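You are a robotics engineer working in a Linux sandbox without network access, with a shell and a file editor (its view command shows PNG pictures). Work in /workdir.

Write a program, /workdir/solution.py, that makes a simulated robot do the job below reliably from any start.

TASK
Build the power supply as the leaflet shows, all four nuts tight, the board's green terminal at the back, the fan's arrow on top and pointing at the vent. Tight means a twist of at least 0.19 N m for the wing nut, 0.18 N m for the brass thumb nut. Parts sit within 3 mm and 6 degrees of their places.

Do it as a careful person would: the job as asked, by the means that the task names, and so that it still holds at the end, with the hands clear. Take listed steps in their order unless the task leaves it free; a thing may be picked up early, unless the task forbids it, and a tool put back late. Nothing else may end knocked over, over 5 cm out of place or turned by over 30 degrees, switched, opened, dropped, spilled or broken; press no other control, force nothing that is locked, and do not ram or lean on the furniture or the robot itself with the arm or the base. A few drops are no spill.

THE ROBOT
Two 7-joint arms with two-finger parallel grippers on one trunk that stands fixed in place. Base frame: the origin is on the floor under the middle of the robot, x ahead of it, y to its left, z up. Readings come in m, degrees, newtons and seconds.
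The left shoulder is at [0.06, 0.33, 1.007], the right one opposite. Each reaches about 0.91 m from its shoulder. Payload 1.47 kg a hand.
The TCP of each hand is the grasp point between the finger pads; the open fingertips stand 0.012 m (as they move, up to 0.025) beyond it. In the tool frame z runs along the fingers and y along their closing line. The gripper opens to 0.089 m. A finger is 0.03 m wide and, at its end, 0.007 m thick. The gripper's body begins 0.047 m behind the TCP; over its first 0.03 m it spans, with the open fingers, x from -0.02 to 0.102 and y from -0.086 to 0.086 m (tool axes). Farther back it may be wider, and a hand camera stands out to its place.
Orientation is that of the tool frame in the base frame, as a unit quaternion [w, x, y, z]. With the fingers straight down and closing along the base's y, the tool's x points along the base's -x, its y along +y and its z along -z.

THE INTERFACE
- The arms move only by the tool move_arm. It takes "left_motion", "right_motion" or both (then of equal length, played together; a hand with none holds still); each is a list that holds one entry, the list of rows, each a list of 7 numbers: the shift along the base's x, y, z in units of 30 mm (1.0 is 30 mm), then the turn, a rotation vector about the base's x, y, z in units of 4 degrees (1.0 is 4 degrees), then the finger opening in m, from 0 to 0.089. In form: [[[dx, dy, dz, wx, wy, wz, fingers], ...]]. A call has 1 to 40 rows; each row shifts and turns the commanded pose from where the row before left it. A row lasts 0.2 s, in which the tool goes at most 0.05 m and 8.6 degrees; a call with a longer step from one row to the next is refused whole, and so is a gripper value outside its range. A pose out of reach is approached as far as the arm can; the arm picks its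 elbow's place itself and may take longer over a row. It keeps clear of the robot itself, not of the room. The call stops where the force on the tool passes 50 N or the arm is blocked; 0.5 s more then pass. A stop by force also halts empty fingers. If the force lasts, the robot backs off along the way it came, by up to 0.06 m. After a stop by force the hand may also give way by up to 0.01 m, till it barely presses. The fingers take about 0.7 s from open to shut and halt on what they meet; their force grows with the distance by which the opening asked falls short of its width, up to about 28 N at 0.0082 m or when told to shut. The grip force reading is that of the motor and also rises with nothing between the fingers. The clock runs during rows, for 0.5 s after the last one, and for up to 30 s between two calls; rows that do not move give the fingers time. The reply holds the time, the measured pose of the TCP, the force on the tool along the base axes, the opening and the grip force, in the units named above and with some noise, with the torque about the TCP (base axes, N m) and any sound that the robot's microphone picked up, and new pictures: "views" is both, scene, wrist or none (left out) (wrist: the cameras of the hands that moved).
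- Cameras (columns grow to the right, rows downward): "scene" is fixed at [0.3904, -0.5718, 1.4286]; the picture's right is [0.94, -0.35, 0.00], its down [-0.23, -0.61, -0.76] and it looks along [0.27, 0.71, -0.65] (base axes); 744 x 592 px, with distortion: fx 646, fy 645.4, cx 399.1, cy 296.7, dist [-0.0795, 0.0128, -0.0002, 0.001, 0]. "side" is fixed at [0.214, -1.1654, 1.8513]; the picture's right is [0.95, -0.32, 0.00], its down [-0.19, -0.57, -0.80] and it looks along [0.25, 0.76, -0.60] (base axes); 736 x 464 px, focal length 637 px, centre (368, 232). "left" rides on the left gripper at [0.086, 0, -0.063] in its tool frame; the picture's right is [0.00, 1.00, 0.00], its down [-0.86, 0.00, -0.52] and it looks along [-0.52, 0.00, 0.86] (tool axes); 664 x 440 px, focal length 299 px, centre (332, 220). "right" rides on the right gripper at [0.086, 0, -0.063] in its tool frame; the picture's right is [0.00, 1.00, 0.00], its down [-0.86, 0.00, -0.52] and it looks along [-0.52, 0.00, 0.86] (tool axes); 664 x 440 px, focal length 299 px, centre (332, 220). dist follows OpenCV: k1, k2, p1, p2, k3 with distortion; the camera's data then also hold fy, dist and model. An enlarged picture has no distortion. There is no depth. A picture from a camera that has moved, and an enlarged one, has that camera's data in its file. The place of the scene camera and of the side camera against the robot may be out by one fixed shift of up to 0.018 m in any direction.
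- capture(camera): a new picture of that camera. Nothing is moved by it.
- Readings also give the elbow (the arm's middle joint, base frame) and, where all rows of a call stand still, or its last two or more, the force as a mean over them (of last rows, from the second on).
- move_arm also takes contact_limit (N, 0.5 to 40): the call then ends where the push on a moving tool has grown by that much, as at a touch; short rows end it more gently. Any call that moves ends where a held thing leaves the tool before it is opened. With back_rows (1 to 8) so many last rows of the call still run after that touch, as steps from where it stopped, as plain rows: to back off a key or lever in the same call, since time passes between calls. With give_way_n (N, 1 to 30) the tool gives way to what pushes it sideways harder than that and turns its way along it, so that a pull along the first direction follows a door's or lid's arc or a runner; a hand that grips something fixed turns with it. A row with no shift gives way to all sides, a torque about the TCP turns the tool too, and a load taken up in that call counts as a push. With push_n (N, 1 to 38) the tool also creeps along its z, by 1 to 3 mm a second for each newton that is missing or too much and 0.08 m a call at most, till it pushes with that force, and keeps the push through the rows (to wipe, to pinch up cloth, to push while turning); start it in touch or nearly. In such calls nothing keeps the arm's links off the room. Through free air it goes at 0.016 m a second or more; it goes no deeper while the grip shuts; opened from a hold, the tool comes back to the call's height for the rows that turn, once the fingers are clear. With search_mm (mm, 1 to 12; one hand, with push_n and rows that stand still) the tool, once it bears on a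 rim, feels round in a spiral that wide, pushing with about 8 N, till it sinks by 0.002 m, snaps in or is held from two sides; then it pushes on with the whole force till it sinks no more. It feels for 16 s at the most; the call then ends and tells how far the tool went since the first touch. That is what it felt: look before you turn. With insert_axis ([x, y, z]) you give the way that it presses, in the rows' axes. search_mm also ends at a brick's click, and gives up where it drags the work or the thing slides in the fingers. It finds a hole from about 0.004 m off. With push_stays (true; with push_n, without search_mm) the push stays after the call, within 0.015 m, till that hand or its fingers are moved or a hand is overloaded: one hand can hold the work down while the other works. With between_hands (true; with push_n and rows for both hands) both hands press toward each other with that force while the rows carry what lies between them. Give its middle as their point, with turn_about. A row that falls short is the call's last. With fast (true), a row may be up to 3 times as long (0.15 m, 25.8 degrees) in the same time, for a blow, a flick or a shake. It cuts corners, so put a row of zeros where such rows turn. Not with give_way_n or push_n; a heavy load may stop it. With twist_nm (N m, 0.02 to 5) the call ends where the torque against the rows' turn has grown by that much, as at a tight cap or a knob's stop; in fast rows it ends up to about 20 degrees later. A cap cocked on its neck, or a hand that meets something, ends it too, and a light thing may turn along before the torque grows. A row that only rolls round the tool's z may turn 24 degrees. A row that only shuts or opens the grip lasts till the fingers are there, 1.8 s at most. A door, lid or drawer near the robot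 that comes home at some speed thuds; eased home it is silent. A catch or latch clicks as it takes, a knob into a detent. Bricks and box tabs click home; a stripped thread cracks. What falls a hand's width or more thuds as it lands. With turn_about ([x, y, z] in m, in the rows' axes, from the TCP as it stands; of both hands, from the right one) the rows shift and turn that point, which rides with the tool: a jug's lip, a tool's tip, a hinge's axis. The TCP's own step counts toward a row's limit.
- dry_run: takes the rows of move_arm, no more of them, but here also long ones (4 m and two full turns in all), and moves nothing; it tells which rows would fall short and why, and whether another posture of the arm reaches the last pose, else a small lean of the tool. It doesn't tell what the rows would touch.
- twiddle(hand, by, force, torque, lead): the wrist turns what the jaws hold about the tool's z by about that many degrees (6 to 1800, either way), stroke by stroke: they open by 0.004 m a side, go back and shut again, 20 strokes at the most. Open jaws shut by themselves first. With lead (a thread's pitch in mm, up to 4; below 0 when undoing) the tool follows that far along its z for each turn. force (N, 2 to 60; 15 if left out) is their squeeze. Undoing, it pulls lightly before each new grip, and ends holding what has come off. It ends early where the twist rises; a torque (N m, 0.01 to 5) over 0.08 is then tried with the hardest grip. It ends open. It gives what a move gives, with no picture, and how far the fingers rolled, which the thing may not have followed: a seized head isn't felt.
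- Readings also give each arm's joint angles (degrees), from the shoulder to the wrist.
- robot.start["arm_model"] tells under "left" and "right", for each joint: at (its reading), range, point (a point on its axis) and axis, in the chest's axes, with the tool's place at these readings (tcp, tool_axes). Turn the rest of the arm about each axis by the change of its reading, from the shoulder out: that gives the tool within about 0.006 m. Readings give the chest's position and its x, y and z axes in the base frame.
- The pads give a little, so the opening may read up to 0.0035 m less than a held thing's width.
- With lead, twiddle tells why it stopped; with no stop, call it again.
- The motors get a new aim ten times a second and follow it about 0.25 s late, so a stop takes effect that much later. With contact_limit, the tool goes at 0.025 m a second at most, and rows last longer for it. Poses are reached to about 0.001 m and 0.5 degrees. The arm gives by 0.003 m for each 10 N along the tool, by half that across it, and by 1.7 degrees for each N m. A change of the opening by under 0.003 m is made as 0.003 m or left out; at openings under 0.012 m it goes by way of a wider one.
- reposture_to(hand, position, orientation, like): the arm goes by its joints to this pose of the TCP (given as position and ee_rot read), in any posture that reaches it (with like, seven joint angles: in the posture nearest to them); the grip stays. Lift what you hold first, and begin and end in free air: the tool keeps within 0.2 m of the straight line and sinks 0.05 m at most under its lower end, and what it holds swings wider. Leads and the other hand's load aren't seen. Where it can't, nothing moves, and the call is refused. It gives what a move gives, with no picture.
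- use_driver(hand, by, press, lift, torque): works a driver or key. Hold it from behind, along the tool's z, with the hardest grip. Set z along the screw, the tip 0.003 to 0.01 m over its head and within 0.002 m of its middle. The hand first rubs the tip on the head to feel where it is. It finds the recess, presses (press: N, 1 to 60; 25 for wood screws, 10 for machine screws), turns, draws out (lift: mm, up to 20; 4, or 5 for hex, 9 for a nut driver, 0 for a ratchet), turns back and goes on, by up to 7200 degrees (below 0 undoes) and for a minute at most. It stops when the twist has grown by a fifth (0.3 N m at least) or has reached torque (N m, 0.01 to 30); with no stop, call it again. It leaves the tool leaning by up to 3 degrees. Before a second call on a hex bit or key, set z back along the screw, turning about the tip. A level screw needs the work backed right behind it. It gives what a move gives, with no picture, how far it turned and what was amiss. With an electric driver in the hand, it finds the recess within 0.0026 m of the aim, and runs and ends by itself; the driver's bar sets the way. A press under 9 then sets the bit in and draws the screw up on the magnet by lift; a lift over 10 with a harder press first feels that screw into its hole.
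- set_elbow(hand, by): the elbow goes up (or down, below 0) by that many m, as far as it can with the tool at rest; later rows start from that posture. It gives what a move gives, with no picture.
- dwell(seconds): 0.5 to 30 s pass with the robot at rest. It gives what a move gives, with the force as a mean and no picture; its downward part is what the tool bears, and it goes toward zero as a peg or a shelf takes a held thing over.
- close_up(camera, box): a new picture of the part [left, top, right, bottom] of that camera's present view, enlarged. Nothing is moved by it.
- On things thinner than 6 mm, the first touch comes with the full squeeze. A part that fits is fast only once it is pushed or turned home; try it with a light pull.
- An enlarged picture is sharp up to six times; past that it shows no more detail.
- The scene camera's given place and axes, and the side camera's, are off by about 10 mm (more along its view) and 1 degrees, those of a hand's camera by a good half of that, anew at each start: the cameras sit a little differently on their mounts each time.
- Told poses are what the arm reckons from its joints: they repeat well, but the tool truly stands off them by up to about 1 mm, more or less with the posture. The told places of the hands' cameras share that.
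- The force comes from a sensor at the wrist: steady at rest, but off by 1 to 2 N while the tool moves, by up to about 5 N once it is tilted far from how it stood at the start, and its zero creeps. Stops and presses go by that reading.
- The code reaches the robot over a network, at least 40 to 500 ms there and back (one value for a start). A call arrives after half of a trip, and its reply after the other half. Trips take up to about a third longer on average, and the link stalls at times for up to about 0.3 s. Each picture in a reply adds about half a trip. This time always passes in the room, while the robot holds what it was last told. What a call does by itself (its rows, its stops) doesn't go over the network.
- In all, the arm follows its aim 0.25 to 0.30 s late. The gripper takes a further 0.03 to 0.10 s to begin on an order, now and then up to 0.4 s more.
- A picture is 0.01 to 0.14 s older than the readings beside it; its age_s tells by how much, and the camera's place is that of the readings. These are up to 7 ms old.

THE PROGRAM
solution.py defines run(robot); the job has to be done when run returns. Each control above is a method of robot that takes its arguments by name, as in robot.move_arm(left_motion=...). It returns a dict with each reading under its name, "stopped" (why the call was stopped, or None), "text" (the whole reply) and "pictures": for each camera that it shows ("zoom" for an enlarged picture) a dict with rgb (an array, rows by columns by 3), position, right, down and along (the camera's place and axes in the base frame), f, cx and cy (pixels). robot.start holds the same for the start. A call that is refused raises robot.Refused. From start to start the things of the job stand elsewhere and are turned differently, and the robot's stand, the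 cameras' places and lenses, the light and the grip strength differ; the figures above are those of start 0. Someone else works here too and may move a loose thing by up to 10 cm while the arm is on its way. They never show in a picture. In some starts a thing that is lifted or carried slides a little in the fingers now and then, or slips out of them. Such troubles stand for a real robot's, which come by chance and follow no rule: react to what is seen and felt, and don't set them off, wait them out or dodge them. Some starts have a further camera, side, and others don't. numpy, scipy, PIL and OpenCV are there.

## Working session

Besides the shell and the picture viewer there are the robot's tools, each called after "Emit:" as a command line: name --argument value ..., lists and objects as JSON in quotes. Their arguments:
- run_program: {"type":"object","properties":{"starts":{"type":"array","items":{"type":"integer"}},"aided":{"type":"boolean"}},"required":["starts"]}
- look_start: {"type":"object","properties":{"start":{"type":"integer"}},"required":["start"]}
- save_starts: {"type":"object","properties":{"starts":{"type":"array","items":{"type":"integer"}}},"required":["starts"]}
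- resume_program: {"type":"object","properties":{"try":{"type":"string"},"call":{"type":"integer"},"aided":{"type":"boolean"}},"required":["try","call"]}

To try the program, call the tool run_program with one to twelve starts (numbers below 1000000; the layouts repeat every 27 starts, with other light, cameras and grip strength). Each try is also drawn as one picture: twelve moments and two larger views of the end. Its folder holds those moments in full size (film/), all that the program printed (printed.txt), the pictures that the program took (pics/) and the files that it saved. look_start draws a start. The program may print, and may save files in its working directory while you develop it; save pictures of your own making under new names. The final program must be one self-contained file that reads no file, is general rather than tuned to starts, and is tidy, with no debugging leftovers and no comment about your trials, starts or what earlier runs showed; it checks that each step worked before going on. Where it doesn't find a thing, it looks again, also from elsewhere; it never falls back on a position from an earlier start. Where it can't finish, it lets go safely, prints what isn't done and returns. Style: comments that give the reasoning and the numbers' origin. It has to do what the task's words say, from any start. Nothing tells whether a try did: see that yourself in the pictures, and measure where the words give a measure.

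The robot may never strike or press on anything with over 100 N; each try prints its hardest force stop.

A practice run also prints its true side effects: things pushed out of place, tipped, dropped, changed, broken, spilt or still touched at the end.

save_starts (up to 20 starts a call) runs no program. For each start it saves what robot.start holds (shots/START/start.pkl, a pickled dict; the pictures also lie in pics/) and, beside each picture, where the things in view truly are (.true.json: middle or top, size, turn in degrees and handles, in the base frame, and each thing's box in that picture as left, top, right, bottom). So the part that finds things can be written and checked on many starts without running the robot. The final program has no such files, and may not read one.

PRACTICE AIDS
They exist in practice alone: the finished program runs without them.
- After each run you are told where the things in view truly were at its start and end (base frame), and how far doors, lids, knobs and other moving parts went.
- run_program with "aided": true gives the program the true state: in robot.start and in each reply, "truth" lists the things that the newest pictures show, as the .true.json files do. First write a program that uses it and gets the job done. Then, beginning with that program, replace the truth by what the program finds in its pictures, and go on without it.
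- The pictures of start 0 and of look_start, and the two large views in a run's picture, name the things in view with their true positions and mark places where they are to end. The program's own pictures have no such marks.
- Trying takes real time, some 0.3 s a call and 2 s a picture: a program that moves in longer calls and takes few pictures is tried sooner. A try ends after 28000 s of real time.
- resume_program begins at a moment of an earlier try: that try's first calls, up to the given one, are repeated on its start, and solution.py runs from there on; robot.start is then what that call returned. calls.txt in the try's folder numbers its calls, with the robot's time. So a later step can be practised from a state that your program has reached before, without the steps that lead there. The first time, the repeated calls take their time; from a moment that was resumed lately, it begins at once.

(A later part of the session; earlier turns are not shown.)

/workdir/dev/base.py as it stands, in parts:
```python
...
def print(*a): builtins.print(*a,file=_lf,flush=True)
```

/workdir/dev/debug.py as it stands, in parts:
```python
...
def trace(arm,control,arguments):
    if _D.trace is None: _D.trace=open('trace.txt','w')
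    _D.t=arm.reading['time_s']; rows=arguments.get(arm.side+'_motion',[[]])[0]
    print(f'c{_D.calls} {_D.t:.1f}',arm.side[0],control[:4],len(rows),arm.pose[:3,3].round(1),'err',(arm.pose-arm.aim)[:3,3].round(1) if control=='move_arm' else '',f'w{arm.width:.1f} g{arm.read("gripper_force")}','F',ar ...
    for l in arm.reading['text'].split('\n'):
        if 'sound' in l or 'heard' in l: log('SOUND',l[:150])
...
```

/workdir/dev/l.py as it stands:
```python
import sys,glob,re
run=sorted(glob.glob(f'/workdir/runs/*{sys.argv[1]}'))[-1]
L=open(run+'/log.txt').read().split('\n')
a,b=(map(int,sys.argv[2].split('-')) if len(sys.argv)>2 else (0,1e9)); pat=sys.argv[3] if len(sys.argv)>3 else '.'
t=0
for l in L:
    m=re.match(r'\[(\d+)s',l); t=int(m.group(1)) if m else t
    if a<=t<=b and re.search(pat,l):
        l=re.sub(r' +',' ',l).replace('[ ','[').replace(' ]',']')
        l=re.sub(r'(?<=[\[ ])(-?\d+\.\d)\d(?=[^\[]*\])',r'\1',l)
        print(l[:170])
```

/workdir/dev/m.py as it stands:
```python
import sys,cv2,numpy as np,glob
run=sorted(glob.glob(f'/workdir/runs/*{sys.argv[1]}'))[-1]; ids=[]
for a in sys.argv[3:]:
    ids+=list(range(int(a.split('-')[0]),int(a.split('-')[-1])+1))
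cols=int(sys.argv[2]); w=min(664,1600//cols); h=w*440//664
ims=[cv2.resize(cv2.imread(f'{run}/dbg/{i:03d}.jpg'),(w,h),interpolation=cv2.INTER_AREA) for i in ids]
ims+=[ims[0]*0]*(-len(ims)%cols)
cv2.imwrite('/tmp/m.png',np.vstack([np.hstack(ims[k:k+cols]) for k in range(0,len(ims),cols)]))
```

```bash
cd /workdir; cat > dev/t.py <<'EOF'
import sys,glob,re
run=sorted(glob.glob(f'/workdir/runs/*{sys.argv[1]}'))[-1]
for r in sys.argv[2:]:
    a,b=map(int,r.split('-'))
    for l in open(run+'/trace.txt'):
        if a<=int(l.split()[0][1:])<=b:
            l=re.sub(r' +',' ',l).replace('[ ','[').replace(' ]',']').strip()
            l=re.sub(r' \[(-?\d+ ){6}-?\d+\]','',l).replace(' move',' ')
            print(l[:150])
EOF
python dev/t.py 016_start0 234-246 274-286;  python dev/l.py 016_start0 0-2000 'lower|held|chassis' | cut -c1-80 | head -24
```

```text
c234 409.6 l  1 [760.6 -12.8 823.2] err [0.8 0.1 -0.6] w23.2 g28.1 F [-1.2 0.1 -0.4] T [-0.01 -0.18 0.]
c235 411.0 l  3 [760.9 -12.3 814.7] err [1.1 0.6 -0.9] w23.2 g28.2 F [-1.7 -0.2 -0.6] T [0.03 -0.25 0.03]
c236 412.1 l  2 [759.3 -13.1 815.9] err [-0.5 -0.2 0.3] w23.2 g28.2 F [-1.6 0. 0.1] T [0.01 -0.18 0.01]
c237 413.2 l  2 [759.9 -12.1 815.4] err [0.1 0.8 -0.2] w23.2 g28.0 F [-1.8 -0.2 -0.1] T [0.03 -0.22 0.02]
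c238 414.4 l  2 [760.5 -13.4 815.7] err [0.7 -0.5 0.1] w23.2 g27.8 F [-1.8 0. -0.7] T [0. -0.27 0.01]
c239 415.9 l  4 [760.4 -13.4 812.7] err [0.6 -0.5 1.1] w23.2 g28.2 F [-1.3 0. 0.1] T [0.02 -0.21 0.02]
c240 418.1 l  7 [760.4 -13.3 812.5] err [0. -0.3 0.5] w23.2 g27.7 F [-1.9 -1. -0.2] T [0.12 -0.26 0.13]
c241 419.4 l  3 [760.7 -13.2 813.4] err [0.3 -0.2 0.2] w23.2 g28.2 F [-1.8 -0.8 -0.6] T [0.1 -0.25 0.12]
c242 420.8 l  3 [760.6 -13.2 814.3] err [0.2 -0.2 -0.2] w23.2 g28.0 F [-1.7 -0.8 -0.7] T [0.1 -0.24 0.11]
c243 421.7 l  1 [760.5 -13.3 813.2] err [0.1 -0.3 0.5] w23.2 g27.4 F [-1.9 -0.9 -0.7] T [0.11 -0.28 0.13]
c244 423.1 l  2 [760.5 -13.3 813.2] err [0.1 -0.3 0.5] w33.3 g0.0 F [-2.1 -0.8 -0.4] T [0.1 -0.3 0.13]
c245 424.4 l  3 [760.1 -13.1 832.6] err [-0.2 -0.1 -0.1] w33.3 g0.0 F [-1.9 -0.9 -0.6] T [0.1 -0.28 0.12]
c246 425.6 l  2 [761. -12.7 853.5] err [0.7 0.3 0.8] w33.6 g0.0 F [-2. -0.9 -0.6] T [0.11 -0.29 0.13]
c274 466.3 l  1 [761.4 -13.7 824.4] err [0.8 -0.7 -0.3] w23.2 g27.4 F [-1.5 0.5 -0.7] T [-0.07 -0.23 -0.03]
c275 467.7 l  3 [761.2 -13.7 816.] err [0.6 -0.7 -0.1] w23.2 g28.3 F [-1.2 0. -0.6] T [0. -0.18 0.01]
c276 468.8 l  2 [761.1 -13.7 815.9] err [0.5 -0.7 -0.2] w23.2 g28.4 F [-1.2 0. -0.8] T [-0.01 -0.19 0.]
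c277 469.9 l  2 [760.4 -12.4 816.] err [-0.2 0.6 -0.1] w23.2 g26.6 F [-1.6 -0.1 -0.7] T [0.02 -0.24 0.02]
c278 471.1 l  2 [760.4 -12.4 815.9] err [-0.2 0.6 -0.2] w23.2 g27.9 F [-1.6 -0.1 -0.8] T [0.01 -0.24 0.02]
c279 473.5 l  4 [760.6 -12.1 813.1] err [-0. 0.9 1.] w23.2 g28.4 F [-1.3 -0.2 -0.2] T [0.02 -0.2 0.02]
c280 475.6 l  7 [761. -11.6 812.7] err [-0.2 0.4 0.3] w23.2 g27.2 F [-2. -0.3 1.5] T [0.04 -0.24 0.09]
c281 476.9 l  3 [761. -11.6 812.8] err [-0.2 0.4 -0.8] w23.2 g27.9 F [-2.2 -0.2 0.6] T [0.05 -0.23 0.09]
c282 478.4 l  3 [761.3 -11.3 814.4] err [0.1 0.7 -0.5] w23.2 g27.9 F [-1.7 -0.3 -0.7] T [0.03 -0.24 0.09]
c283 480.1 l  1 [761. -11.7 813.2] err [-0.2 0.3 0.1] w23.2 g28.0 F [-1.8 -0.6 -0.5] T [0.08 -0.25 0.11]
c284 481.4 l  2 [761.5 -12. 813.5] err [0.3 -0. 0.4] w33.6 g0.0 F [-2. -0.6 -0.4] T [0.07 -0.29 0.12]
c285 482.8 l  3 [761.3 -11.9 833.] err [0. 0. -0.1] w33.6 g0.1 F [-1.8 -0.5 -0.2] T [0.07 -0.24 0.1]
c286 483.9 l  2 [761.2 -11.7 854.1] err [-0.1 0.2 1.] w33.6 g0.0 F [-1.7 -0.5 -0.1] T [0.06 -0.24 0.1]
[173s c84 p43] lower [0.2 0.0 0.5] [-0.7 -0.1 2.] None
[181s c88 p44] held TRUE[-0.2 0.8 -1.3] t0 y-97.0
[181s c89 p44] chassis 0.61 [0.4 0.7 0.5 -0.0 -0.0 0.0]
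[193s c95 p45] lower [-0.0 0.4 0.6] [-0.4 0.3 0.8] None
[222s c113 p47] lower [0.3 0.3 -0.0] [-1. -0.5 0.1] None
[228s c117 p48] held TRUE[0.3 -0.9 -0.2] t1 y-158.0
[228s c118 p48] chassis 0.83 [-1.1 -0.4 -0.2 -0.0 0. 0.0]
[237s c124 p48] lower [0.1 -0.5 21.3] [-1.7 -1.2 -0.1] stopped in row 6 (
[239s c127 p49] held TRUE[0. -0.2 0.] t0 y-158.0
[239s c128 p49] chassis 0.84 [0.2 -0.1 -0.1 -0.0 -0. -0.0]
[251s c134 p49] lower [0.2 -0.1 0.5] [-1.6 -1. -0.3] None
[271s c147 p51] lower [0.0 -0.3 0.5] [-2. -1.7 -0.4] None
[278s c151 p52] held TRUE[0.2 -1.7 0.2] t0 y68.0
[278s c152 p52] chassis 0.66 [-0.8 0.2 -0.6 0.0 0.1 0.1]
[290s c158 p53] lower [0.4 0.4 1.1] [-1.4 -0.4 0.] None
[314s c174 p55] lower [-0.5 0.3 -0.2] [-0.6 0.9 0.3] None
[322s c178 p56] held TRUE[-0.5 1.1 -0.5] t0 y117.0
[322s c179 p56] chassis 0.83 [1.9 0.3 1.2 0.0 -0.1 -0.1]
[334s c185 p56] lower [0.0 0.2 1.1] [-0.6 0.5 0.2] None
[355s c199 p58] lower [-0.2 0.1 0.3] [-0.4 0.4 0.4] None
[362s c203 p59] held TRUE[-1.2 0.7 -1.7] t0 y-88.0
[362s c204 p59] chassis 0.87 [-0.0 0.3 0.5 -0.1 0.1 0.0]
[372s c210 p59] lower [0.2 -0.4 0.7] [-0.5 0.5 -0.4] None
[400s c228 p61] lower [0.5 0.8 -0.5] [-2.5 -1.6 -0.3] None
```

```bash
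cd /workdir; for s in 2 4 5 1 8 6 24 26 13 21; do echo "== $s"; grep -hE 'strokes|RESISTS|tighten|released|OVER' runs/016_start$s/log.txt | python -c "
import sys,re
last=''
for l in sys.stdin:
    w=l.split()
    if w[3]=='strokes': last=' '.join(w[4:9]); continue
    if w[3]=='tighten':
        o=w[11:]; print(w[0],w[1],last,w[4],'g',w[7],w[8],'z',w[10],'n',len(o),' '.join(o[-6:]), 'max',max(float(x.split(':')[1]) for x in o),end=' ')
    else: print(' '.join(w[3:]))
"; done
```

```text
== 2
[636s c350 right 120 3.46 tilt 0 thumb g 27.8 23.90 z -0.01 n 33 63:0.22 64:0.20 66:0.19 68:0.19 69:0.16 70:0.15 max 0.25 released 0.15
[824s c466 left 240 1.53 tilt 0 thumb g 28.0 23.60 z 0.01 n 40 98:0.12 100:0.11 101:0.10 102:0.05 104:-0.01 106:0.05 max 0.28 released 0.04
== 4
[780s c357 left 75 6.37 tilt 30 thumb g 27.8 23.00 z 0.01 n 29 50:0.20 52:0.23 53:0.25 54:0.19 56:0.19 58:0.28 max 0.28 released 0.17
[986s c468 left 240 1.29 tilt 0 thumb g 28.1 23.80 z 0.01 n 37 83:0.18 84:0.20 86:0.21 88:0.20 89:0.24 90:0.20 max 0.24 released 0.12
== 5
[652s c353 left 75 7.23 tilt 30 thumb g 27.8 23.50 z -0.00 n 15 29:0.19 30:0.19 32:0.20 34:0.23 35:0.21 36:0.33 max 0.33 released 0.25
[838s c477 left 120 2.55 tilt 0 thumb g 27.8 23.20 z 0.02 n 31 53:0.12 54:0.09 56:0.05 58:0.10 59:0.13 60:0.17 max 0.25 released 0.17
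== 1
[764s c406 left 90 5.56 tilt 15 wing g 25.7 14.00 z 0.01 n 25 62:0.28 63:0.27 64:0.28 66:0.27 68:0.28 69:0.31 max 0.31 released 0.20
== 8
RESISTS 1140.00
[653s c382 left 180 2.36 tilt 0 wing g 27.3 13.30 z 0.00 n 50 148:0.05 150:0.04 151:0.06 152:0.05 154:0.05 156:0.05 max 0.11 released 0.05
[767s c482 left 180 2.15 tilt 0 wing g 28.0 14.00 z 0.00 n 72 335:0.02 340:0.03 345:0.03 350:0.02 355:-0.00 360:0.01 max 0.05 released 0.01
[870s c578 left 180 1.96 tilt 0 wing g 27.9 14.00 z 0.00 n 72 335:0.02 340:0.03 345:0.03 350:0.01 355:0.01 360:0.03 max 0.05 released 0.05
[946s c647 left 180 2.36 tilt 0 wing g 27.9 13.50 z -0.01 n 39 118:0.24 119:0.26 120:0.26 122:0.27 124:0.28 125:0.32 max 0.32 released 0.27
[1226s c823 left 180 3.46 tilt 0 wing g 27.9 13.50 z -0.02 n 34 68:0.23 70:0.20 71:0.26 72:0.23 74:0.19 76:0.19 max 0.26 released 0.19
== 6
RESISTS 1140.00
[651s c388 left 180 2.02 tilt 0 wing g 27.8 13.60 z -0.02 n 52 158:0.10 160:0.09 161:0.11 162:0.05 164:0.08 166:0.08 max 0.13 released 0.07
OVER -0.00/14 0.04/13 0.06/13 0.08/13 0.06/13 0.06/13 0.05/13 0.04/13 0.04/13 0.04/13 0.04/13 0.04/13 0.04/13 0.07/13
RESISTS 334.56
[768s c501 left 180 2.22 tilt 0 wing g 27.6 14.10 z -0.01 n 72 335:0.02 340:-0.02 345:0.02 350:-0.01 355:0.00 360:-0.01 max 0.06 released -0.01
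OVER 0.01/14 -0.00/14 0.01/14 -0.00/14 0.01/14 0.01/14 0.01/14 -0.01/14 -0.01/14 0.02/14 -0.01/14 0.00/14 0.01/14 -0.00/14
[886s c612 left 180 1.92 tilt 0 wing g 28.0 14.10 z -0.01 n 72 335:0.02 340:0.02 345:0.02 350:0.02 355:0.01 360:-0.00 max 0.04 released 0.00
OVER 0.02/14 -0.00/14 -0.00/14 -0.02/14 0.01/14 -0.00/14 0.01/14 -0.01/14 0.01/14 -0.03/14 -0.00/14 0.02/14 -0.01/14 0.01/14
[999s c722 left 180 1.92 tilt 0 wing g 27.8 13.60 z -0.02 n 65 254:0.25 256:0.25 258:0.26 259:0.23 260:0.28 262:0.31 max 0.31 released 0.24
OVER 0.34/14 0.36/14 0.34/14 0.41/14 0.45/14 0.46/14 0.45/14 0.52/14 0.52/14 0.61/14 0.54/14 0.57/14 0.56/14 0.69/14
RESISTS 1140.00
[1198s c863 left 180 1.86 tilt 0 wing g 27.6 14.10 z -0.02 n 38 88:0.09 90:0.07 91:0.02 92:0.03 94:0.02 96:0.02 max 0.09 released 0.02
OVER 0.01/14 0.02/14 0.02/14 0.01/14 0.03/14 0.00/14 0.02/14 0.02/14 0.00/14 0.00/14 0.02/14 0.02/14 0.02/14 0.03/14
[1328s c978 left 180 2.06 tilt 0 wing g 27.7 14.10 z -0.01 n 72 335:0.03 340:0.02 345:0.03 350:0.03 355:0.04 360:0.02 max 0.05 released 0.02
OVER 0.01/14 0.01/14 0.01/14 0.01/14 0.00/14 0.01/14 0.01/14 0.02/14 -0.00/14 0.01/14 0.01/14 0.01/14 -0.00/14 -0.00/14
[1442s c1086 left 180 2.06 tilt 0 wing g 28.2 14.10 z -0.00 n 72 335:0.05 340:0.05 345:0.03 350:0.03 355:0.03 360:-0.01 max 0.05 released -0.03
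OVER 0.02/14 0.02/14 0.00/14 0.00/14 0.01/14 0.02/14 0.03/14 0.02/14 0.05/14 0.02/14 0.02/14 0.01/14 0.00/14 0.01/13
[1510s c1150 left 180 2.06 tilt 0 wing g 27.9 13.60 z 0.01 n 21 56:0.20 57:0.22 58:0.22 60:0.21 62:0.22 63:0.29 max 0.29 released 0.25
OVER 0.35/14 0.33/14 0.40/14 0.43/14 0.43/14 0.40/14 0.45/14 0.50/14 0.53/14 0.50/14 0.55/14 0.65/14 0.60/14 0.59/14
== 24
[761s c411 left 90 5.08 tilt 15 wing g 23.5 46.40 z 0.00 n 72 335:-0.00 340:0.01 345:0.00 350:-0.00 355:-0.01 360:-0.00 max 0.07 released -0.02
[982s c540 left 90 5.09 tilt 15 wing g 23.6 46.40 z 0.00 n 72 335:0.00 340:0.01 345:0.00 350:-0.01 355:-0.01 360:0.01 max 0.06 released 0.00
[1168s c659 left 90 5.07 tilt 15 wing g 23.6 46.40 z 0.01 n 72 335:-0.01 340:0.00 345:-0.01 350:0.01 355:-0.01 360:-0.01 max 0.05 released 0.00
[1328s c768 left 90 5.07 tilt 15 wing g 24.0 13.20 z 0.00 n 72 335:0.02 340:0.05 345:0.04 350:0.05 355:0.05 360:0.05 max 0.05 released 0.03
could not be tightened')
nut could not be tightened
== 26
RESISTS 1080.00
[549s c308 left 180 2.14 tilt 0 wing g 27.9 14.10 z 0.00 n 38 88:0.07 90:0.07 91:0.07 92:0.03 94:0.02 96:0.02 max 0.12 released 0.02
OVER 0.02/14 0.03/14 0.03/14 0.03/14 0.03/14 0.01/14 0.02/14 0.03/14 0.02/14 -0.00/14 0.14/14 0.11/14 0.11/14 0.09/14
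[688s c421 left 180 2.35 tilt 0 wing g 27.8 14.10 z -0.01 n 72 335:-0.00 340:0.02 345:-0.00 350:-0.01 355:0.01 360:0.01 max 0.06 released 0.01
OVER -0.01/14 0.00/14 0.02/14 0.02/14 0.02/14 0.01/14 -0.03/14 -0.00/14 0.02/14 0.01/14 0.01/14 0.02/14 0.01/14 0.01/14
[818s c537 left 180 2.15 tilt 0 wing g 28.1 13.60 z -0.00 n 74 317:0.26 318:0.22 320:0.21 322:0.26 323:0.21 324:0.30 max 0.3 released 0.26
OVER 0.35/14 0.38/14 0.33/14 0.45/14 0.41/14 0.43/14 0.47/14 0.46/14 0.48/14 0.58/14 0.63/14 0.64/14 0.65/14 0.64/14
== 13
RESISTS 1125.00
[487s c308 left 180 1.97 tilt 0 wing g 27.9 13.20 z -0.01 n 57 183:0.05 184:0.05 186:0.01 188:0.06 189:0.06 190:0.07 max 0.1 released 0.07
[610s c412 left 180 1.97 tilt 0 wing g 27.5 13.90 z -0.01 n 72 335:0.02 340:0.02 345:0.01 350:0.02 355:-0.00 360:0.02 max 0.07 released 0.01
[685s c486 left 180 1.67 tilt 0 wing g 28.5 13.50 z -0.00 n 47 150:0.15 152:0.16 154:0.19 155:0.17 156:0.20 158:0.33 max 0.33 released 0.33
== 21
[553s c328 left 180 2.66 tilt 0 wing g 28.1 13.70 z 0.00 n 28 66:0.20 68:0.24 69:0.19 70:0.25 72:0.21 74:0.32 max 0.32 released 0.33
```

```bash
cd /workdir; grep -n 'stopped' runs/016_start13/trace.txt | cut -c1-12,170-300 | tail -3; python dev/t.py 016_start13 226-248
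```

```text
175:c246 430t hand): the torque grew by the amount asked; the commanded pose is n
204:c275 458t hand): the force on the tool passed its limit at 50 N (the readings
c228 385.5 l  2 [683. 365.9 852.2] err [-0.2 0.2 0.1] w88.4 g0.0 F [-0.2 -0.2 -0.1] T [0.02 -0.04 -0.01]
c229 387.3 l  6 [683.2 365.6 852.7] err [-0. -0.1 0.6] w44.6 g0.0 F [-0.2 -0.1 -0.2] T [0.01 -0.03 -0.01]
c230 389.2 l  6 [682.6 365.4 828.6] err [-0.6 -0.3 0.6] w44.6 g0.1 F [-0.4 0.1 0.] T [-0.02 -0.06 -0.01]
c231 390.2 l  2 [682.6 365.4 828.5] err [-0.6 -0.3 0.5] w44.6 g0.0 F [-0.2 -0.1 0.3] T [0.01 -0.03 -0.01]
c232 391.3 l  2 [683.6 365.5 827.5] err [0.4 -0.2 -0.5] w44.6 g0.0 F [0. -0.3 -0.1] T [0.05 0. 0.]
c233 392.3 l  2 [683.8 366.5 828.8] err [0.6 0.8 0.8] w44.6 g0.0 F [-0.2 0. -0.1] T [-0.02 -0.03 0.]
c234 393.9 l  5 [683.5 366.5 821.5] err [0.3 0.8 -0.5] w44.6 g0.1 F [0. -0.2 -0.1] T [0.03 -0.02 -0.01]
c235 395.4 l  2 [683.7 366.1 822.5] err [0.5 0.4 0.5] w13.9 g27.8 F [0.1 -0.9 0.7] T [-0.02 -0.02 -0.01]
c236 396.9 l  4 [683.5 365.1 822.2] err [0.3 -0.6 0.4] w13.9 g27.6 F [-0.6 -2.3 1.1] T [0.01 -0.06 0.03]
c237 400.8 l  11 [683. 366.4 822.5] err [-0.2 0.7 0.2] w13.9 g27.9 F [-0.8 0.1 0.1] T [-0.01 -0.05 0.01]
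c238 403.1 l  8 [683.5 365.1 822.2] err [0.3 -0.6 0.4] w13.9 g27.9 F [-0.7 -1.9 2.7] T [-0.01 -0.06 -0.01]
c239 406.8 l  11 [683.4 365.5 822.6] err [0.2 -0.2 0.3] w13.9 g27.7 F [-1.8 -0.9 1.9] T [0. 0.03 -0.02]
c240 409.1 l  8 [683. 365.8 822.1] err [-0.2 0.1 0.3] w13.9 g28.7 F [-0.8 -0.9 2.3] T [-0.01 -0.05 0.02]
c241 412.8 l  11 [682.9 366.1 822.3] err [-0.3 0.4 -0.] w13.9 g27.9 F [-2.2 -0.8 1.2] T [-0.03 0.02 0.03]
c242 415.5 l  8 [683.3 365.3 822.1] err [0.1 -0.4 0.3] w13.9 g27.6 F [-0.9 -2.3 3.1] T [0. -0.06 0.07]
c243 419.4 l  11 [683. 365.8 822.2] err [-0.2 0.1 -0.1] w13.9 g27.9 F [-0.9 -0.2 1.5] T [-0.02 -0.02 0.02]
c244 422.4 l  8 [683.2 365.5 822.1] err [-0. -0.2 0.3] w13.9 g27.6 F [-0.7 -1.2 2.7] T [-0.05 -0.03 0.06]
c245 426.4 l  11 [682.8 366.2 822.3] err [-0.4 0.5 -0.] w13.9 g27.8 F [-0.7 0.1 2.7] T [0.01 -0.02 -0.03]
c246 430.1 l  8 [683.1 365.7 822.2] err [-0.1 -0. 0.4] w13.2 g27.9 F [0.7 -0.3 0.6] T [0. -0.01 -0.08] stopped in row 8 (left hand): the torque grew b
c247 431.3 l  2 [683.1 365.7 822.3] err [0. 0. 0.1] w19.1 g0.1 F [-0.3 0. 0.6] T [0.01 -0.02 -0.02]
c248 432.4 l dwel 0 [683.1 365.7 822.3] err w19.1 g0.0 F [-0.1 -0.3 0.2] T [0.06 -0.01 -0.01]
```

```bash
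cd /workdir; python dev/t.py 016_start4 264-326 | awk 'NR<8 || NR%8<2' | cut -c1-125; echo; python dev/t.py 016_start2 400-424 | awk 'NR<5 || NR%6<2'| cut -c1-125
```

```text
c264 537.2 l  12 [771.1 57.2 808.5] err [-0.5 0.4 1.2] w23.0 g28.2 F [0.5 -0.1 1.5] T [0.02 0.1 0.03]
c265 540.0 l  9 [772.9 59.2 808.3] err [-0.2 0.1 1.2] w23.0 g27.8 F [1.1 -0.9 2.6] T [0.21 0.14 -0.02]
c266 544.1 l  12 [771.2 56.8 807.2] err [-0.4 0. -0.1] w24.2 g27.8 F [1. -0.4 -0.2] T [0.03 0.13 0.04]
c267 546.9 l  9 [772.6 59.3 806.9] err [-0.5 0.2 -0.2] w24.2 g27.8 F [0.7 -1.5 0.3] T [0.25 0.13 -0.03]
c268 551.3 l  12 [771.4 57. 807.5] err [-0.2 0.2 0.2] w23.0 g27.8 F [0.6 0. 0.2] T [0.03 0.13 0.04]
c269 554.2 l  9 [772.5 58.9 807.1] err [-0.6 -0.2 -0.] w23.0 g28.0 F [1.7 -1.1 0.1] T [0.2 0.15 -0.01]
c270 558.5 l  12 [771.3 56.8 807.5] err [-0.3 0. 0.2] w24.2 g27.3 F [1.1 -0.7 0.4] T [0.03 0.15 0.04]
c271 561.2 l  9 [772.3 58.9 807.1] err [-0.8 -0.2 -0.] w24.2 g27.6 F [3.1 -3.5 0.2] T [0.22 0.13 0.]
c272 565.3 l  12 [770.7 57. 806.3] err [-0.9 0.2 -1.] w23.0 g27.7 F [0.6 -1. -0.2] T [0.01 0.15 0.02]
c279 591.5 l  9 [772.3 58.5 806.2] err [-0.8 -0.6 -0.9] w24.2 g27.7 F [2.1 -3.5 0.1] T [0.17 0.13 -0.04]
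c280 596.6 l  12 [771.3 56.8 808.6] err [-0.3 0. 1.3] w23.0 g28.1 F [-0.1 0. 2.9] T [0.08 0.2 0.04]
c287 621.1 l  9 [771.9 58. 806.7] err [-1.2 -1.1 -0.4] w24.2 g28.0 F [1.1 -4.1 0.3] T [0.21 0.16 -0.01]
c288 625.3 l  12 [771.5 57. 807.8] err [-0.1 0.2 0.5] w23.0 g28.2 F [1.6 -0.6 1.] T [0.04 0.18 0.06]
c295 649.8 l  9 [771.8 58.7 807.1] err [-1.3 -0.4 -0.] w24.2 g28.0 F [2.1 -3.3 0.] T [0.17 0.21 -0.07]
c296 654.3 l  12 [770.7 57.1 807.9] err [-0.9 0.3 0.6] w23.0 g27.7 F [1. -0.5 -0.2] T [0.02 0.18 0.03]
c303 678.3 l  9 [771.6 57.8 806.6] err [-1.5 -1.3 -0.5] w24.2 g28.0 F [-0.4 -3.5 0.8] T [0.14 0.13 -0.01]
c304 682.4 l  12 [771.2 57.3 807.3] err [-0.4 0.5 -0.] w23.0 g27.7 F [1.1 0.6 -0.3] T [-0.04 0.17 0.03]
c311 706.1 l  9 [771.4 57.8 807.8] err [-1.7 -1.3 0.7] w24.2 g28.2 F [-0.7 -2.6 2.6] T [0.15 0.14 -0.04]
c312 710.2 l  12 [771.2 57.1 806.9] err [-0.4 0.3 -0.4] w23.0 g27.5 F [1.4 0.2 0.2] T [-0.02 0.18 0.03]
c319 732.6 l  2 [771.1 56.9 807.3] err [-0.5 0.1 -0.] w30.0 g0.1 F [1.3 -0.1 -0.2] T [0.01 0.15 0.02]
c320 734.1 l dwel 0 [771.1 57. 807.3] err w30.0 g0.0 F [1.3 -0.1 -0.1] T [0. 0.16 0.02]

c400 716.3 l  14 [604.4 -35.3 802.6] err [-0.2 -0.3 -0.6] w23.6 g27.7 F [-0.1 0. -0.7] T [0. 0.02 0.02]
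c401 719.2 l  11 [604.2 -35.4 802.1] err [-0.4 -0.4 -0.4] w23.6 g27.6 F [-0.2 0.5 -0.3] T [-0.01 0. 0.02]
c402 723.6 l  14 [604.2 -35. 802.8] err [-0.4 0. -0.4] w23.6 g28.0 F [-0.2 -0.6 -0.4] T [0.04 -0.07 0.03]
c403 726.5 l  11 [604.1 -35.6 802.3] err [-0.5 -0.6 -0.2] w23.6 g27.9 F [-2.6 -0.3 -0.7] T [0.01 0. 0.04]
c405 733.9 l  11 [604.3 -35.7 803.] err [-0.3 -0.7 0.5] w23.6 g28.1 F [-2.4 1. 2.3] T [-0.03 -0.05 0.03]
c406 738.3 l  14 [604.5 -35.1 802.9] err [-0.1 -0.1 -0.3] w23.6 g27.6 F [0. 0.4 -0.3] T [-0.09 0.01 0.03]
c411 755.6 l  11 [604.2 -35.5 802.3] err [-0.4 -0.5 -0.2] w23.6 g28.2 F [-2.2 -0.2 0.1] T [-0.01 -0.04 0.04]
c412 759.9 l  14 [604.4 -35. 802.5] err [-0.2 0. -0.7] w23.6 g28.1 F [0. 0.3 -0.4] T [-0.05 -0.01 0.]
c417 774.6 l  2 [604.4 -35.1 803.] err [-0.2 -0.1 -0.2] w29.6 g0.1 F [-0.2 0.1 -0.1] T [0. -0.03 0.01]
c418 775.8 l dwel 0 [604.4 -35.1 803.1] err w29.6 g0.1 F [0.2 0.3 -0.1] T [-0.03 0.03 0.01]
c423 781.4 l  1 [604.4 -35.1 803.] err [-0.2 -0.1 -0.1] w23.6 g28.4 F [0.1 0.2 -0.6] T [-0.03 -0.02 0.01]
c424 782.4 l  1 [604.3 -35.1 803.] err [-0.3 -0.1 -0.1] w23.6 g27.6 F [0. 0.4 -0.3] T [-0.03 -0.04 0.04]
```

```bash
cd /workdir; python dev/t.py 016_start13 250-252 270-277 | cut -c1-125; echo; python dev/t.py 016_start24 272-335 | awk 'NR<7 || NR%9==0' | cut -c1-125; grep -n -B0 -A0 '^275' runs/016_start13/calls.txt | cut -c1-200; python dev/l.py 016_start13 370-500 'seated|strokes|lower'
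```

```text
c250 434.7 l  2 [683.1 365.7 822.2] err [0. 0. 0.] w13.2 g28.2 F [0.5 -0.3 -0.2] T [0.01 0.03 -0.02]
c251 435.6 l  1 [683.1 365.7 822.2] err [-0.1 -0. 0.4] w13.2 g27.7 F [-0.8 -0.6 2.3] T [0.01 0.02 0.01]
c252 436.4 l  1 [683.1 365.7 822.2] err [-0.1 -0. 0.4] w13.2 g27.8 F [-0.3 -0.1 2.6] T [0.05 0.05 0.03]
c270 454.7 l  1 [682.9 365.5 822.2] err [-0.3 -0.2 0.1] w13.2 g28.0 F [-0.3 -0.1 0.3] T [0.02 -0.01 0.03]
c271 455.5 l  1 [682.8 365.5 822.2] err [-0.4 -0.2 0.1] w13.2 g28.1 F [-0.1 -0.3 0.6] T [0.02 0. -0.01]
c272 456.4 l  1 [682.8 365.5 822.2] err [-0.4 -0.2 0.1] w13.2 g28.4 F [-0.5 0.1 0.] T [0.01 -0.07 0.05]
c273 457.2 l  1 [682.9 365.6 822.2] err [-0.3 -0.1 0.1] w13.2 g27.9 F [-0.3 -0.4 -0.1] T [0.02 -0.07 0.05]
c274 458.1 l  1 [682.9 365.6 822.2] err [-0.3 -0.1 0.2] w13.2 g27.7 F [-0.2 0. -0.1] T [0.01 -0.02 0.05]
c275 458.9 l  1 [681.9 365.6 822.1] err [-1.3 -0.1 0.1] w13.2 g28.2 F [-2.9 0.5 0.9] T [-0.01 0.01 -0.03] stopped in row 1 (l
c276 459.8 l  1 [681.9 365.6 822.1] err [-1.3 -0.1 0.1] w13.2 g28.1 F [-7.8 -0.2 2.8] T [0.03 0.13 0.03]
c277 460.6 l  1 [682. 365.6 822.1] err [-1.2 -0.1 0.1] w13.2 g28.0 F [-8.2 0.2 3.1] T [0.04 0.11 0.03]

c272 485.7 l  4 [752.4 95.1 852.7] err [-0.1 0.4 -0.6] w88.9 g0.0 F [-0.7 0.5 0.5] T [-0.1 -0.1 -0.01]
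c275 488.7 l  2 [752.3 95. 852.6] err [-0.2 0.1 -0.5] w88.9 g0.1 F [-0.8 0.5 0.2] T [-0.09 -0.12 0.]
c276 491.1 l  8 [752. 92.8 853.1] err [0.1 -0.4 -0.] w44.0 g0.0 F [-0.5 0.7 0.] T [-0.12 -0.08 -0.01]
c277 493.1 l  6 [751.9 93.7 829.] err [0. 0.5 -0.] w44.0 g0.0 F [-0.3 0.8 0.2] T [-0.12 -0.06 -0.01]
c278 494.2 l  2 [751.8 93.7 829.] err [-0.1 0.5 -0.] w44.0 g0.0 F [-0.3 0.7 0.4] T [-0.12 -0.05 -0.01]
c279 495.3 l  2 [752.1 92.7 829.1] err [0.2 -0.5 0.1] w44.0 g0.1 F [-0.5 0.6 0.6] T [-0.1 -0.07 0.]
c282 499.8 l  2 [752.3 92.2 824.9] err [0.4 -1. 1.9] w14.1 g24.2 F [-0.2 -0.5 2.9] T [-0.11 -0.04 0.01]
c291 529.3 l  11 [750.9 92.1 823.9] err [-0.4 -0.4 0.9] w35.6 g24.3 F [0.1 1.6 3.] T [-0.09 0. 0.02]
c300 562.7 l  14 [751.3 97.3 822.6] err [-0.4 -0.2 -0.6] w46.4 g23.9 F [-0.5 0.2 -0.6] T [-0.05 -0.1 -0.01]
c309 593.5 l  11 [751.1 91.9 823.7] err [-0.2 -0.6 0.7] w46.4 g23.3 F [-0.3 0.2 -0.2] T [-0.06 -0.04 0.]
c318 625.0 l  14 [751.3 97.5 822.7] err [-0.4 0. -0.5] w46.4 g22.9 F [-0.9 -0.1 -0.3] T [-0.01 -0.12 -0.02]
c327 657.0 l  11 [751.6 92.5 824.] err [0.3 -0. 1.] w46.0 g23.6 F [-0.3 0.7 -0.1] T [-0.13 -0.04 -0.03]
275:275 458.9 s move_arm
[380s c224 p58] seated wing nut 0.75 [-0.4 -0.3 5.6] yaw -80.90 TRUE[-1. 0.3 5.3] t0 y9.0
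[380s c224 p59] strokes left 180 2.18 tilt 0 angle 105
[383s c227 p59] seated wing nut 0.83 [0.0 -0.2 5.2] yaw -80.44 TRUE[-0.2 0.3 5.3] t0 y9.0
[383s c227 p60] strokes left 180 1.97 tilt 0 angle 105
[394s c234 p60] lower [0.2 0.7 -0.5] [0. -0.2 -0.1] None
[494s c315 p60] seated wing nut 0.85 [-0.1 -0.1 1.5] yaw 52.46 TRUE[-0.5 -0.2 2.] t0 y-38.0
[494s c315 p61] strokes left 180 2.17 tilt 0 angle 150
[500s c320 p61] seated wing nut 0.82 [-0.2 0.0 2.7] yaw 52.60 TRUE[-0.4 -0.5 2.5] t0 y-38.0
[500s c320 p62] strokes left 180 1.97 tilt 0 angle 150
```

```bash
cd /workdir; python dev/t.py 016_start24 283-301 | cut -c1-110; python dev/l.py 016_start24 470-1340 'seated'; ls runs/016_start24/film | tr '\n' ' '; python dev/m.py 016_start24 3 62-67
```

```text
c283 500.9 l  2 [751.5 91.4 824.8] err [0.2 -1.1 1.8] w14.1 g23.4 F [-0.5 -0.5 3.5] T [-0.14 -0.05 0.01]
c284 505.7 l  14 [752.2 97.1 821.5] err [0.5 -0.4 -1.7] w46.4 g23.7 F [-0.7 -0.1 -0.1] T [-0.01 -0.12 0.]
c285 508.6 l  11 [751.4 91.8 821.9] err [0.1 -0.7 -1.1] w46.4 g23.0 F [-0.3 0.6 0.7] T [-0.09 -0.06 -0.01]
c286 512.7 l  14 [751.6 96.7 822.1] err [-0.1 -0.8 -1.1] w46.4 g23.7 F [-1. 0.3 -0.1] T [-0.06 -0.17 -0.03]
c287 515.8 l  11 [751.6 92.2 821.8] err [0.3 -0.3 -1.2] w46.4 g24.0 F [-0.7 0.9 0.3] T [-0.14 -0.07 -0.01]
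c288 519.7 l  14 [751.3 96.5 823.] err [-0.4 -1. -0.2] w46.4 g24.1 F [-0.7 0.2 -0.2] T [-0.06 -0.11 -0.01]
c289 522.6 l  11 [751.7 92.2 823.3] err [0.4 -0.3 0.3] w46.4 g23.8 F [-0.2 1. -0.2] T [-0.17 -0.04 -0.01]
c290 526.4 l  14 [751.5 97.3 824.2] err [-0.2 -0.2 1.] w35.6 g24.3 F [0.2 1.1 2.2] T [-0.07 -0.18 0.02]
c291 529.3 l  11 [750.9 92.1 823.9] err [-0.4 -0.4 0.9] w35.6 g24.3 F [0.1 1.6 3.] T [-0.09 0. 0.02]
c292 534.1 l  14 [752.1 97.6 825.] err [0.4 0.1 1.8] w14.1 g23.7 F [-1.9 1.5 3.8] T [-0.08 -0.09 -0.04]
c293 537.1 l  11 [750.9 91.9 824.8] err [-0.4 -0.6 1.8] w14.1 g23.4 F [-2.4 1.6 4.4] T [-0.1 -0.03 0.03]
c294 542.3 l  14 [751.3 97.1 821.9] err [-0.4 -0.4 -1.3] w46.4 g23.3 F [-0.9 0.2 0.] T [-0.05 -0.14 -0.02]
c295 545.2 l  11 [750.8 92.3 821.2] err [-0.5 -0.2 -1.8] w46.4 g23.1 F [-0.5 0.7 0.3] T [-0.13 -0.08 0.]
c296 549.2 l  14 [751.6 97.1 822.5] err [-0.1 -0.4 -0.7] w46.4 g24.3 F [-0.6 0.2 -0.4] T [-0.05 -0.1 -0.02]
c297 552.1 l  11 [751.5 92.1 822.8] err [0.2 -0.4 -0.2] w46.4 g23.7 F [0. 1.1 0.1] T [-0.19 -0.01 -0.04]
c298 555.9 l  14 [751.6 96.8 822.4] err [-0.1 -0.7 -0.8] w46.4 g22.9 F [-0.4 0.4 -0.3] T [-0.08 -0.06 -0.02]
c299 558.8 l  11 [751.3 92.4 822.2] err [0. -0.1 -0.8] w46.4 g23.7 F [-0.2 0.9 -0.2] T [-0.17 -0.06 -0.02]
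c300 562.7 l  14 [751.3 97.3 822.6] err [-0.4 -0.2 -0.6] w46.4 g23.9 F [-0.5 0.2 -0.6] T [-0.05 -0.1 -0.01]
c301 565.8 l  11 [750.9 92.5 822.8] err [-0.4 -0. -0.2] w46.4 g23.2 F [-0.3 0.7 0.] T [-0.12 -0.04 -0.01]
[479s c269 p71] seated wing nut 0.76 [-0.3 -0.2 4.6] yaw 54.45 TRUE[-0.1 0.9 5.6] t0 y-35.0
[486s c274 p72] seated wing nut 0.69 [-0.1 -0.1 5.2] yaw 54.51 TRUE[-0. 0.8 5.8] t0 y-35.0
[768s c418 p73] seated wing nut 0.70 [-0.1 -0.1 4.3] yaw -68.75 TRUE[0.2 0.2 4.8] t0 y21.0
[774s c423 p74] seated wing nut 0.77 [-0.1 -0.2 4.4] yaw -69.28 TRUE[0. 0.4 4.7] t0 y21.0
[990s c547 p75] seated wing nut 0.77 [-0.2 -0.1 3.4] yaw 42.24 TRUE[0.8 0.5 3.9] t0 y132.0
[997s c552 p76] seated wing nut 0.70 [-0.2 -0.2 3.3] yaw 42.00 TRUE[1.1 0.2 3.8] t0 y132.0
[1175s c666 p77] seated wing nut 0.74 [-0.0 -0.1 3.1] yaw -67.10 TRUE[0.9 0.5 2.9] t0 y-157.0
[1178s c669 p78] seated wing nut 0.75 [-0.2 -0.0 2.4] yaw -66.92 TRUE[0.9 0.8 2.6] t0 y-157.0
[1335s c775 p79] seated wing nut 0.75 [-0.2 -0.2 1.4] yaw 38.90 TRUE[0.2 0.4 1.9] t0 y129.0
00_0s.png 01_41s.png 02_90s.png 03_135s.png 04_220s.png 05_305s.png 06_470s.png 07_654s.png 08_804s.png 09_941s.png 10_1162s.png 11_1340s.png 
```

View /tmp/m.png

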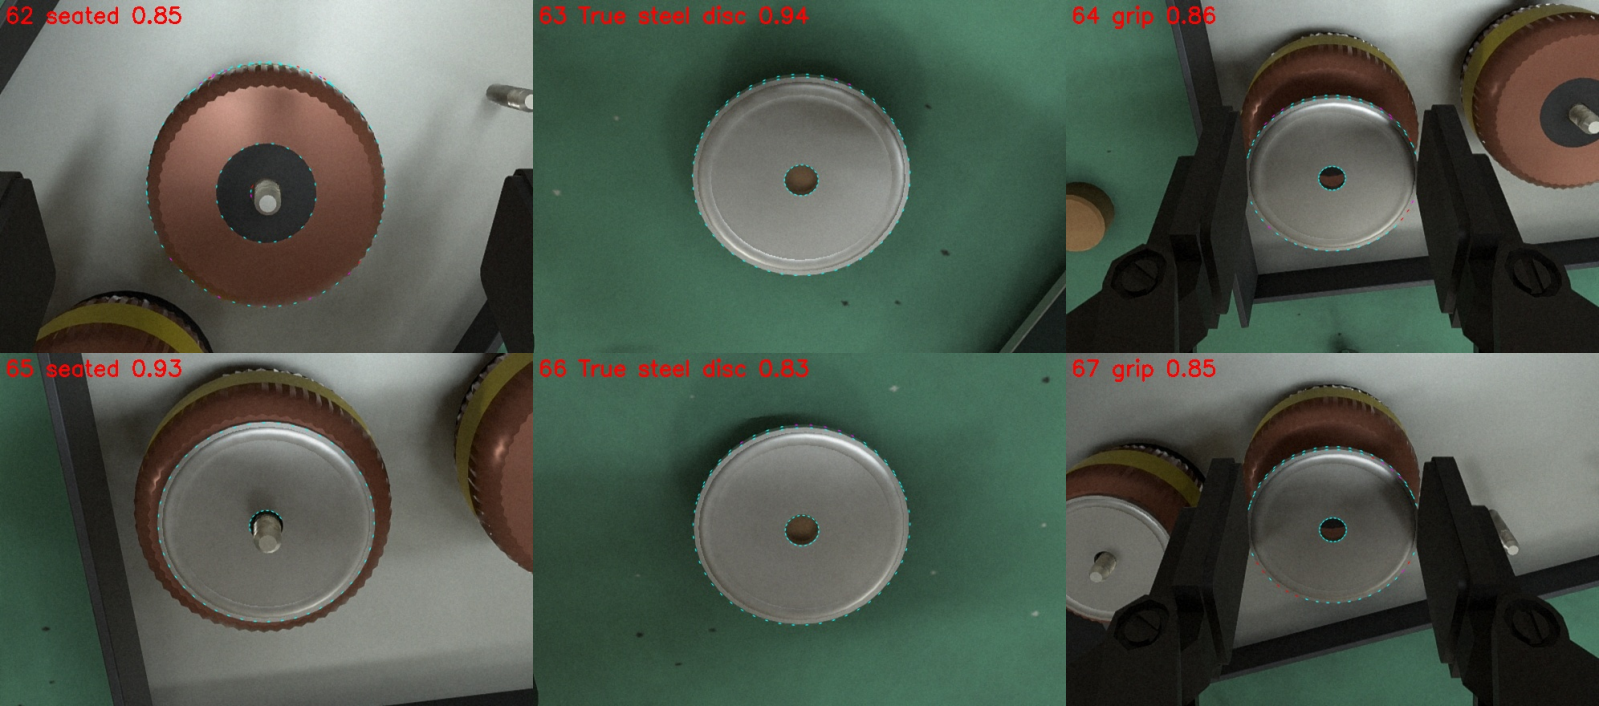

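```bash
cd /workdir; python dev/l.py 016_start1 775-900 | cut -c1-140 | head -32; echo; python dev/l.py 016_start3 130-420 | cut -c1-150 | grep -A40 SURVEY | tail -n +2 | head -40; for s in 0 2 4 5 1 8 6 24 26 13 21; do echo -n "$s:$(grep -c 'lower.*stopped' runs/016_start$s/log.txt)/$(grep -c 'lower' runs/016_start$s/log.txt) "; done
```

```text
[777s c418 p70] examine False transformer 0.31 -0.39 [-254.2 -145.4 20.9] tilt 89.97 0 
[777s c419 p71] examine False steel disc 0.15 -36.19 [-213.3 -29.2 2.7] tilt 0.03 11 
[777s c420 p72] examine False spacer 0.42 4.93 [-40.9 -70.7 7.1] tilt 89.73 0 
[777s c421 p73] examine False thumb nut 0.50 15.72 [24.1 152.4 -10.3] tilt 51.29 0 
[787s c424 p75] examine False steel disc 0.14 -38.43 [-213.2 -48.9 2.7] tilt 0.01 11 
[787s c425 p76] examine False transformer 0.17 -45.98 [-318.0 -42.1 21.1] tilt 89.66 0 
[787s c426 p77] examine False spacer 0.36 1.79 [-41.8 -69.7 7.1] tilt 89.29 0 
[787s c427 p78] examine False thumb nut 0.49 15.60 [22.9 153.3 -10.4] tilt 50.62 0 
[787s c428 p79] examine False wing nut 0.32 -1.04 [-39.8 -64.5 9.0] tilt 0.60 0 
[800s c433 p81] examine False fan 0.22 -29.15 [-365.4 -153.7 0.9] tilt 89.66 0 
[800s c434 p82] examine False steel disc 0.20 -26.21 [-219. -47.2 2.7] tilt 0.14 11 
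[800s c435 p83] examine False spacer 0.26 -6.34 [-407.1 -25.2 -13.9] tilt 84.97 0 
[800s c436 p84] examine False spacer 0.07 -21.53 [-427.2 149.6 -14.2] tilt 90.06 0 
[800s c437 p85] examine False spacer 0.18 -11.45 [-356.8 110.6 -2.4] tilt 90.01 0 
[813s c440 p87] examine False fan 0.27 -14.54 [-187.6 -26.0 20.8] tilt 0.91 0 
[813s c441 p88] examine False steel disc 0.15 -36.38 [-317.1 -28.8 -8.2] tilt 0.12 0 
[813s c442 p89] examine False spacer 0.21 -9.59 [-408.5 -37.8 -14.4] tilt 89.99 0 
[813s c443 p90] examine False spacer 0.25 -6.12 [-412.7 -234.0 -14.6] tilt 89.93 0 
[813s c444 p91] examine False spacer 0.02 -23.93 [-476.9 -176.3 -14.5] tilt 89.99 0 
[827s c449 p93] examine False steel disc 0.17 -31.94 [-224.6 -41.8 -8.1] tilt 0.37 0 
[827s c450 p94] examine False fan 0.28 -13.33 [-194.6 -162.2 0.8] tilt 89.66 0 
[827s c451 p95] examine False spacer 0.61 13.85 [-41.0 -69.3 7.1] tilt 90.91 0 
[827s c452 p96] examine False thumb nut 0.42 9.61 [-134.4 -20.1 33.9] tilt 89.40 0 
[827s c453 p97] examine False spacer 0.41 5.42 [-165.5 -206.1 -14.6] tilt 90.05 0 
[848s c460 p99] examine False thumb nut 0.37 4.33 [-32.1 -79.4 11.0] tilt 50.08 0 
[848s c461 p100] examine False spacer 0.52 6.92 [291.8 -7.1 -2.1] tilt 90.24 0 
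[848s c462 p101] examine False thumb nut 0.34 0.29 [-5.6 -250.0 -9.5] tilt 93.60 0 
[859s c467 p103] examine False fan 0.29 -10.30 [428.1 -151.2 0.7] tilt 89.96 0 
[859s c468 p104] examine False fan 0.28 -34.19 [422.1 -154.3 4.7] tilt 122.61 0 
[859s c469 p105] examine False spacer 0.00 -0.00 [239.4 -29.8 -2.1] tilt 90.00 0 
[859s c470 p106] examine False spacer 0.65 10.02 [286.5 16.9 -1.9] tilt 91.15 0 
[859s c471 p107] examine True thumb nut 0.63 20.77 [120.3 -209.8 -3.6] tilt 88.69 0 TRUE[-0.2 7.4 -6.] t90 y88.0

[140s c77 p39] CHECKPOINT 77 survey
[162s c89 p44] arrow [0. -147. -61.5 -208.5 0. -24.5 0. -147.] [841.4 -176.6 749.8 27.0 87.0 -27.0]
[162s c89 p44] TROUBLE there is no way to take the fan
[164s c92 p45] examine True fan 0.75 109.24 [304.2 152.2 -10.5] tilt 89.98 0 TRUE[0.5 -1.3 0.3] t90 y-101.0
[164s c93 p46] examine False fan 0.42 23.41 [61.8 139.2 1.2] tilt 90.96 0 
[164s c94 p47] examine True fan 0.75 109.66 [304.5 152.3 -10.5] tilt 90.49 0 TRUE[0.5 -1. 0.3] t90 y-101.0
[164s c95 p48] examine False fan 0.35 2.83 [185.0 69.5 1.9] tilt 90.00 0 
[164s c96 p49] examine False thumb nut 0.43 8.51 [129.1 183.2 -9.3] tilt 50.29 0 
[164s c97 p50] examine False thumb nut 0.42 7.89 [99.3 182.1 -9.3] tilt 50.28 0 
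[195s c109 p56] arrow [0. -98. 0. -147. -61.5 -135. -61.5 -86.] [849.4 -218.4 749.6 -42.9 82.5 43.6]
[195s c109 p56] TROUBLE there is no way to take the fan
[206s c119 p61] arrow [0. -147. -61.5 -208.5 -61.5 -86. 0. -122.5] [841.8 -176.9 749.9 27.1 87.5 -27.2]
[206s c119 p61] TROUBLE there is no way to take the fan
[208s c122 p62] examine True fan 0.73 101.46 [303.0 151.3 -10.6] tilt 89.88 0 TRUE[1.4 -2.5 0.4] t90 y-101.0
[208s c123 p63] examine False fan 0.25 -18.16 [59.4 128.6 2.1] tilt 89.71 0 
[208s c124 p64] examine False steel disc 0.24 -6.42 [205.6 63.4 -6.9] tilt 0.07 0 
[208s c125 p65] examine False thumb nut 0.50 9.33 [147.1 193.2 -8.3] tilt 89.87 0 
[208s c126 p66] examine False thumb nut 0.57 12.72 [155.9 193.6 -8.3] tilt 89.69 0 
[238s c138 p72] arrow [0. -98. 0. -147. -61.5 -135. -180.2 -321.8] [848.5 -217.2 749.6 -42.8 82.6 43.6]
[238s c138 p72] plan fan right 19.50 final False give 5 grip [60.] [3.5] tilt 50 50 spare 30.89
[244s c142 p72] examine True fan 0.84 121.09 [305.4 152.5 -9.7] tilt 89.64 0 TRUE[0.3 -0.1 -0.5] t90 y-101.0
[260s c154 p78] arrow [0. -294. -123. -417. -118.8 -292.7 0. -294.] [842.0 -177.8 750.2 26.8 86.7 -27.3]
[260s c154 p78] plan fan right 19.58 final False give 5 grip [60.] [3.5] tilt 50 50 spare 32.97
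[266s c158 p78] examine True fan 0.76 104.72 [305.1 152.1 -9.8] tilt 89.56 0 TRUE[0.6 -0.4 -0.4] t90 y-101.0
[282s c170 p84] arrow [0. -441. -184.5 -625.5 -121.8 -318.9 0. -441.] [841.6 -177.6 750.5 26.7 87.3 -27.3]
[282s c170 p84] plan fan right 26.75 final False give 5 grip [60.] [4.3] tilt 60 60 spare 15.64
[291s c174 p84] examine True fan 0.75 120.28 [305.4 152.5 -9.4] tilt 90.09 0 TRUE[0.2 -0.1 -0.8] t90 y-101.0
[307s c186 p90] arrow [0. -588. -246. -834. -115.2 -340.3 0. -588.] [842.0 -177.9 750.8 27.0 87.1 -27.1]
[307s c186 p90] plan fan right 19.60 final False give 5 grip [60.] [3.5] tilt 50 50 spare 32.76
[314s c190 p90] examine True fan 0.75 103.61 [305.0 152.1 -9.8] tilt 89.64 0 TRUE[0.6 -0.5 -0.4] t90 y-101.0
[329s c202 p96] arrow [0. -733.0 -307.5 -1039.0 -121.7 -364.9 0. -732.0] [841.6 -177.4 750.4 26.8 87.3 -27.2]
[329s c202 p96] plan fan right 26.76 final False give 5 grip [60.] [4.3] tilt 60 60 spare 15.62
[344s c208 p96] lower [0.2 -0.1 0.1] [0.2 0.1 1.4] None
[345s c209 p96] take fan width 60.00 60.10 force [-0.1 0.1 1.]
[351s c212 p96] grip fan 0 1.00 1.00 [-0.2 0.0 0.1] [0.0 -0.0 -0.1]
[351s c212 p97] held TRUE[-0.3 -0.8 -0.7] t90 y122.0
[357s c217 p97] lower [0.1 -0.1 0.1] [0. 0.3 1.1] None
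[362s c222 p97] examine True fan 0.78 129.26 [269.6 -124.8 2.2] tilt 89.83 0 TRUE[-0.4 -0.2 -0.5] t90 y-171.0
[376s c234 p103] arrow [0. -147. -61.5 -208.5 0. -24.5 0. -147.] [564.6 -141.9 762.3 26.8 86.8 -26.7]
[385s c244 p108] arrow [0. -269.5 -123. -392.5 0. -24.5 0. -269.5] [564.6 -141.9 762.3 26.8 86.8 -26.7]
0:1/15 2:2/17 4:3/18 5:2/18 1:2/21 8:4/29 6:1/30 24:2/19 26:2/16 13:0/15 21:1/16 
```

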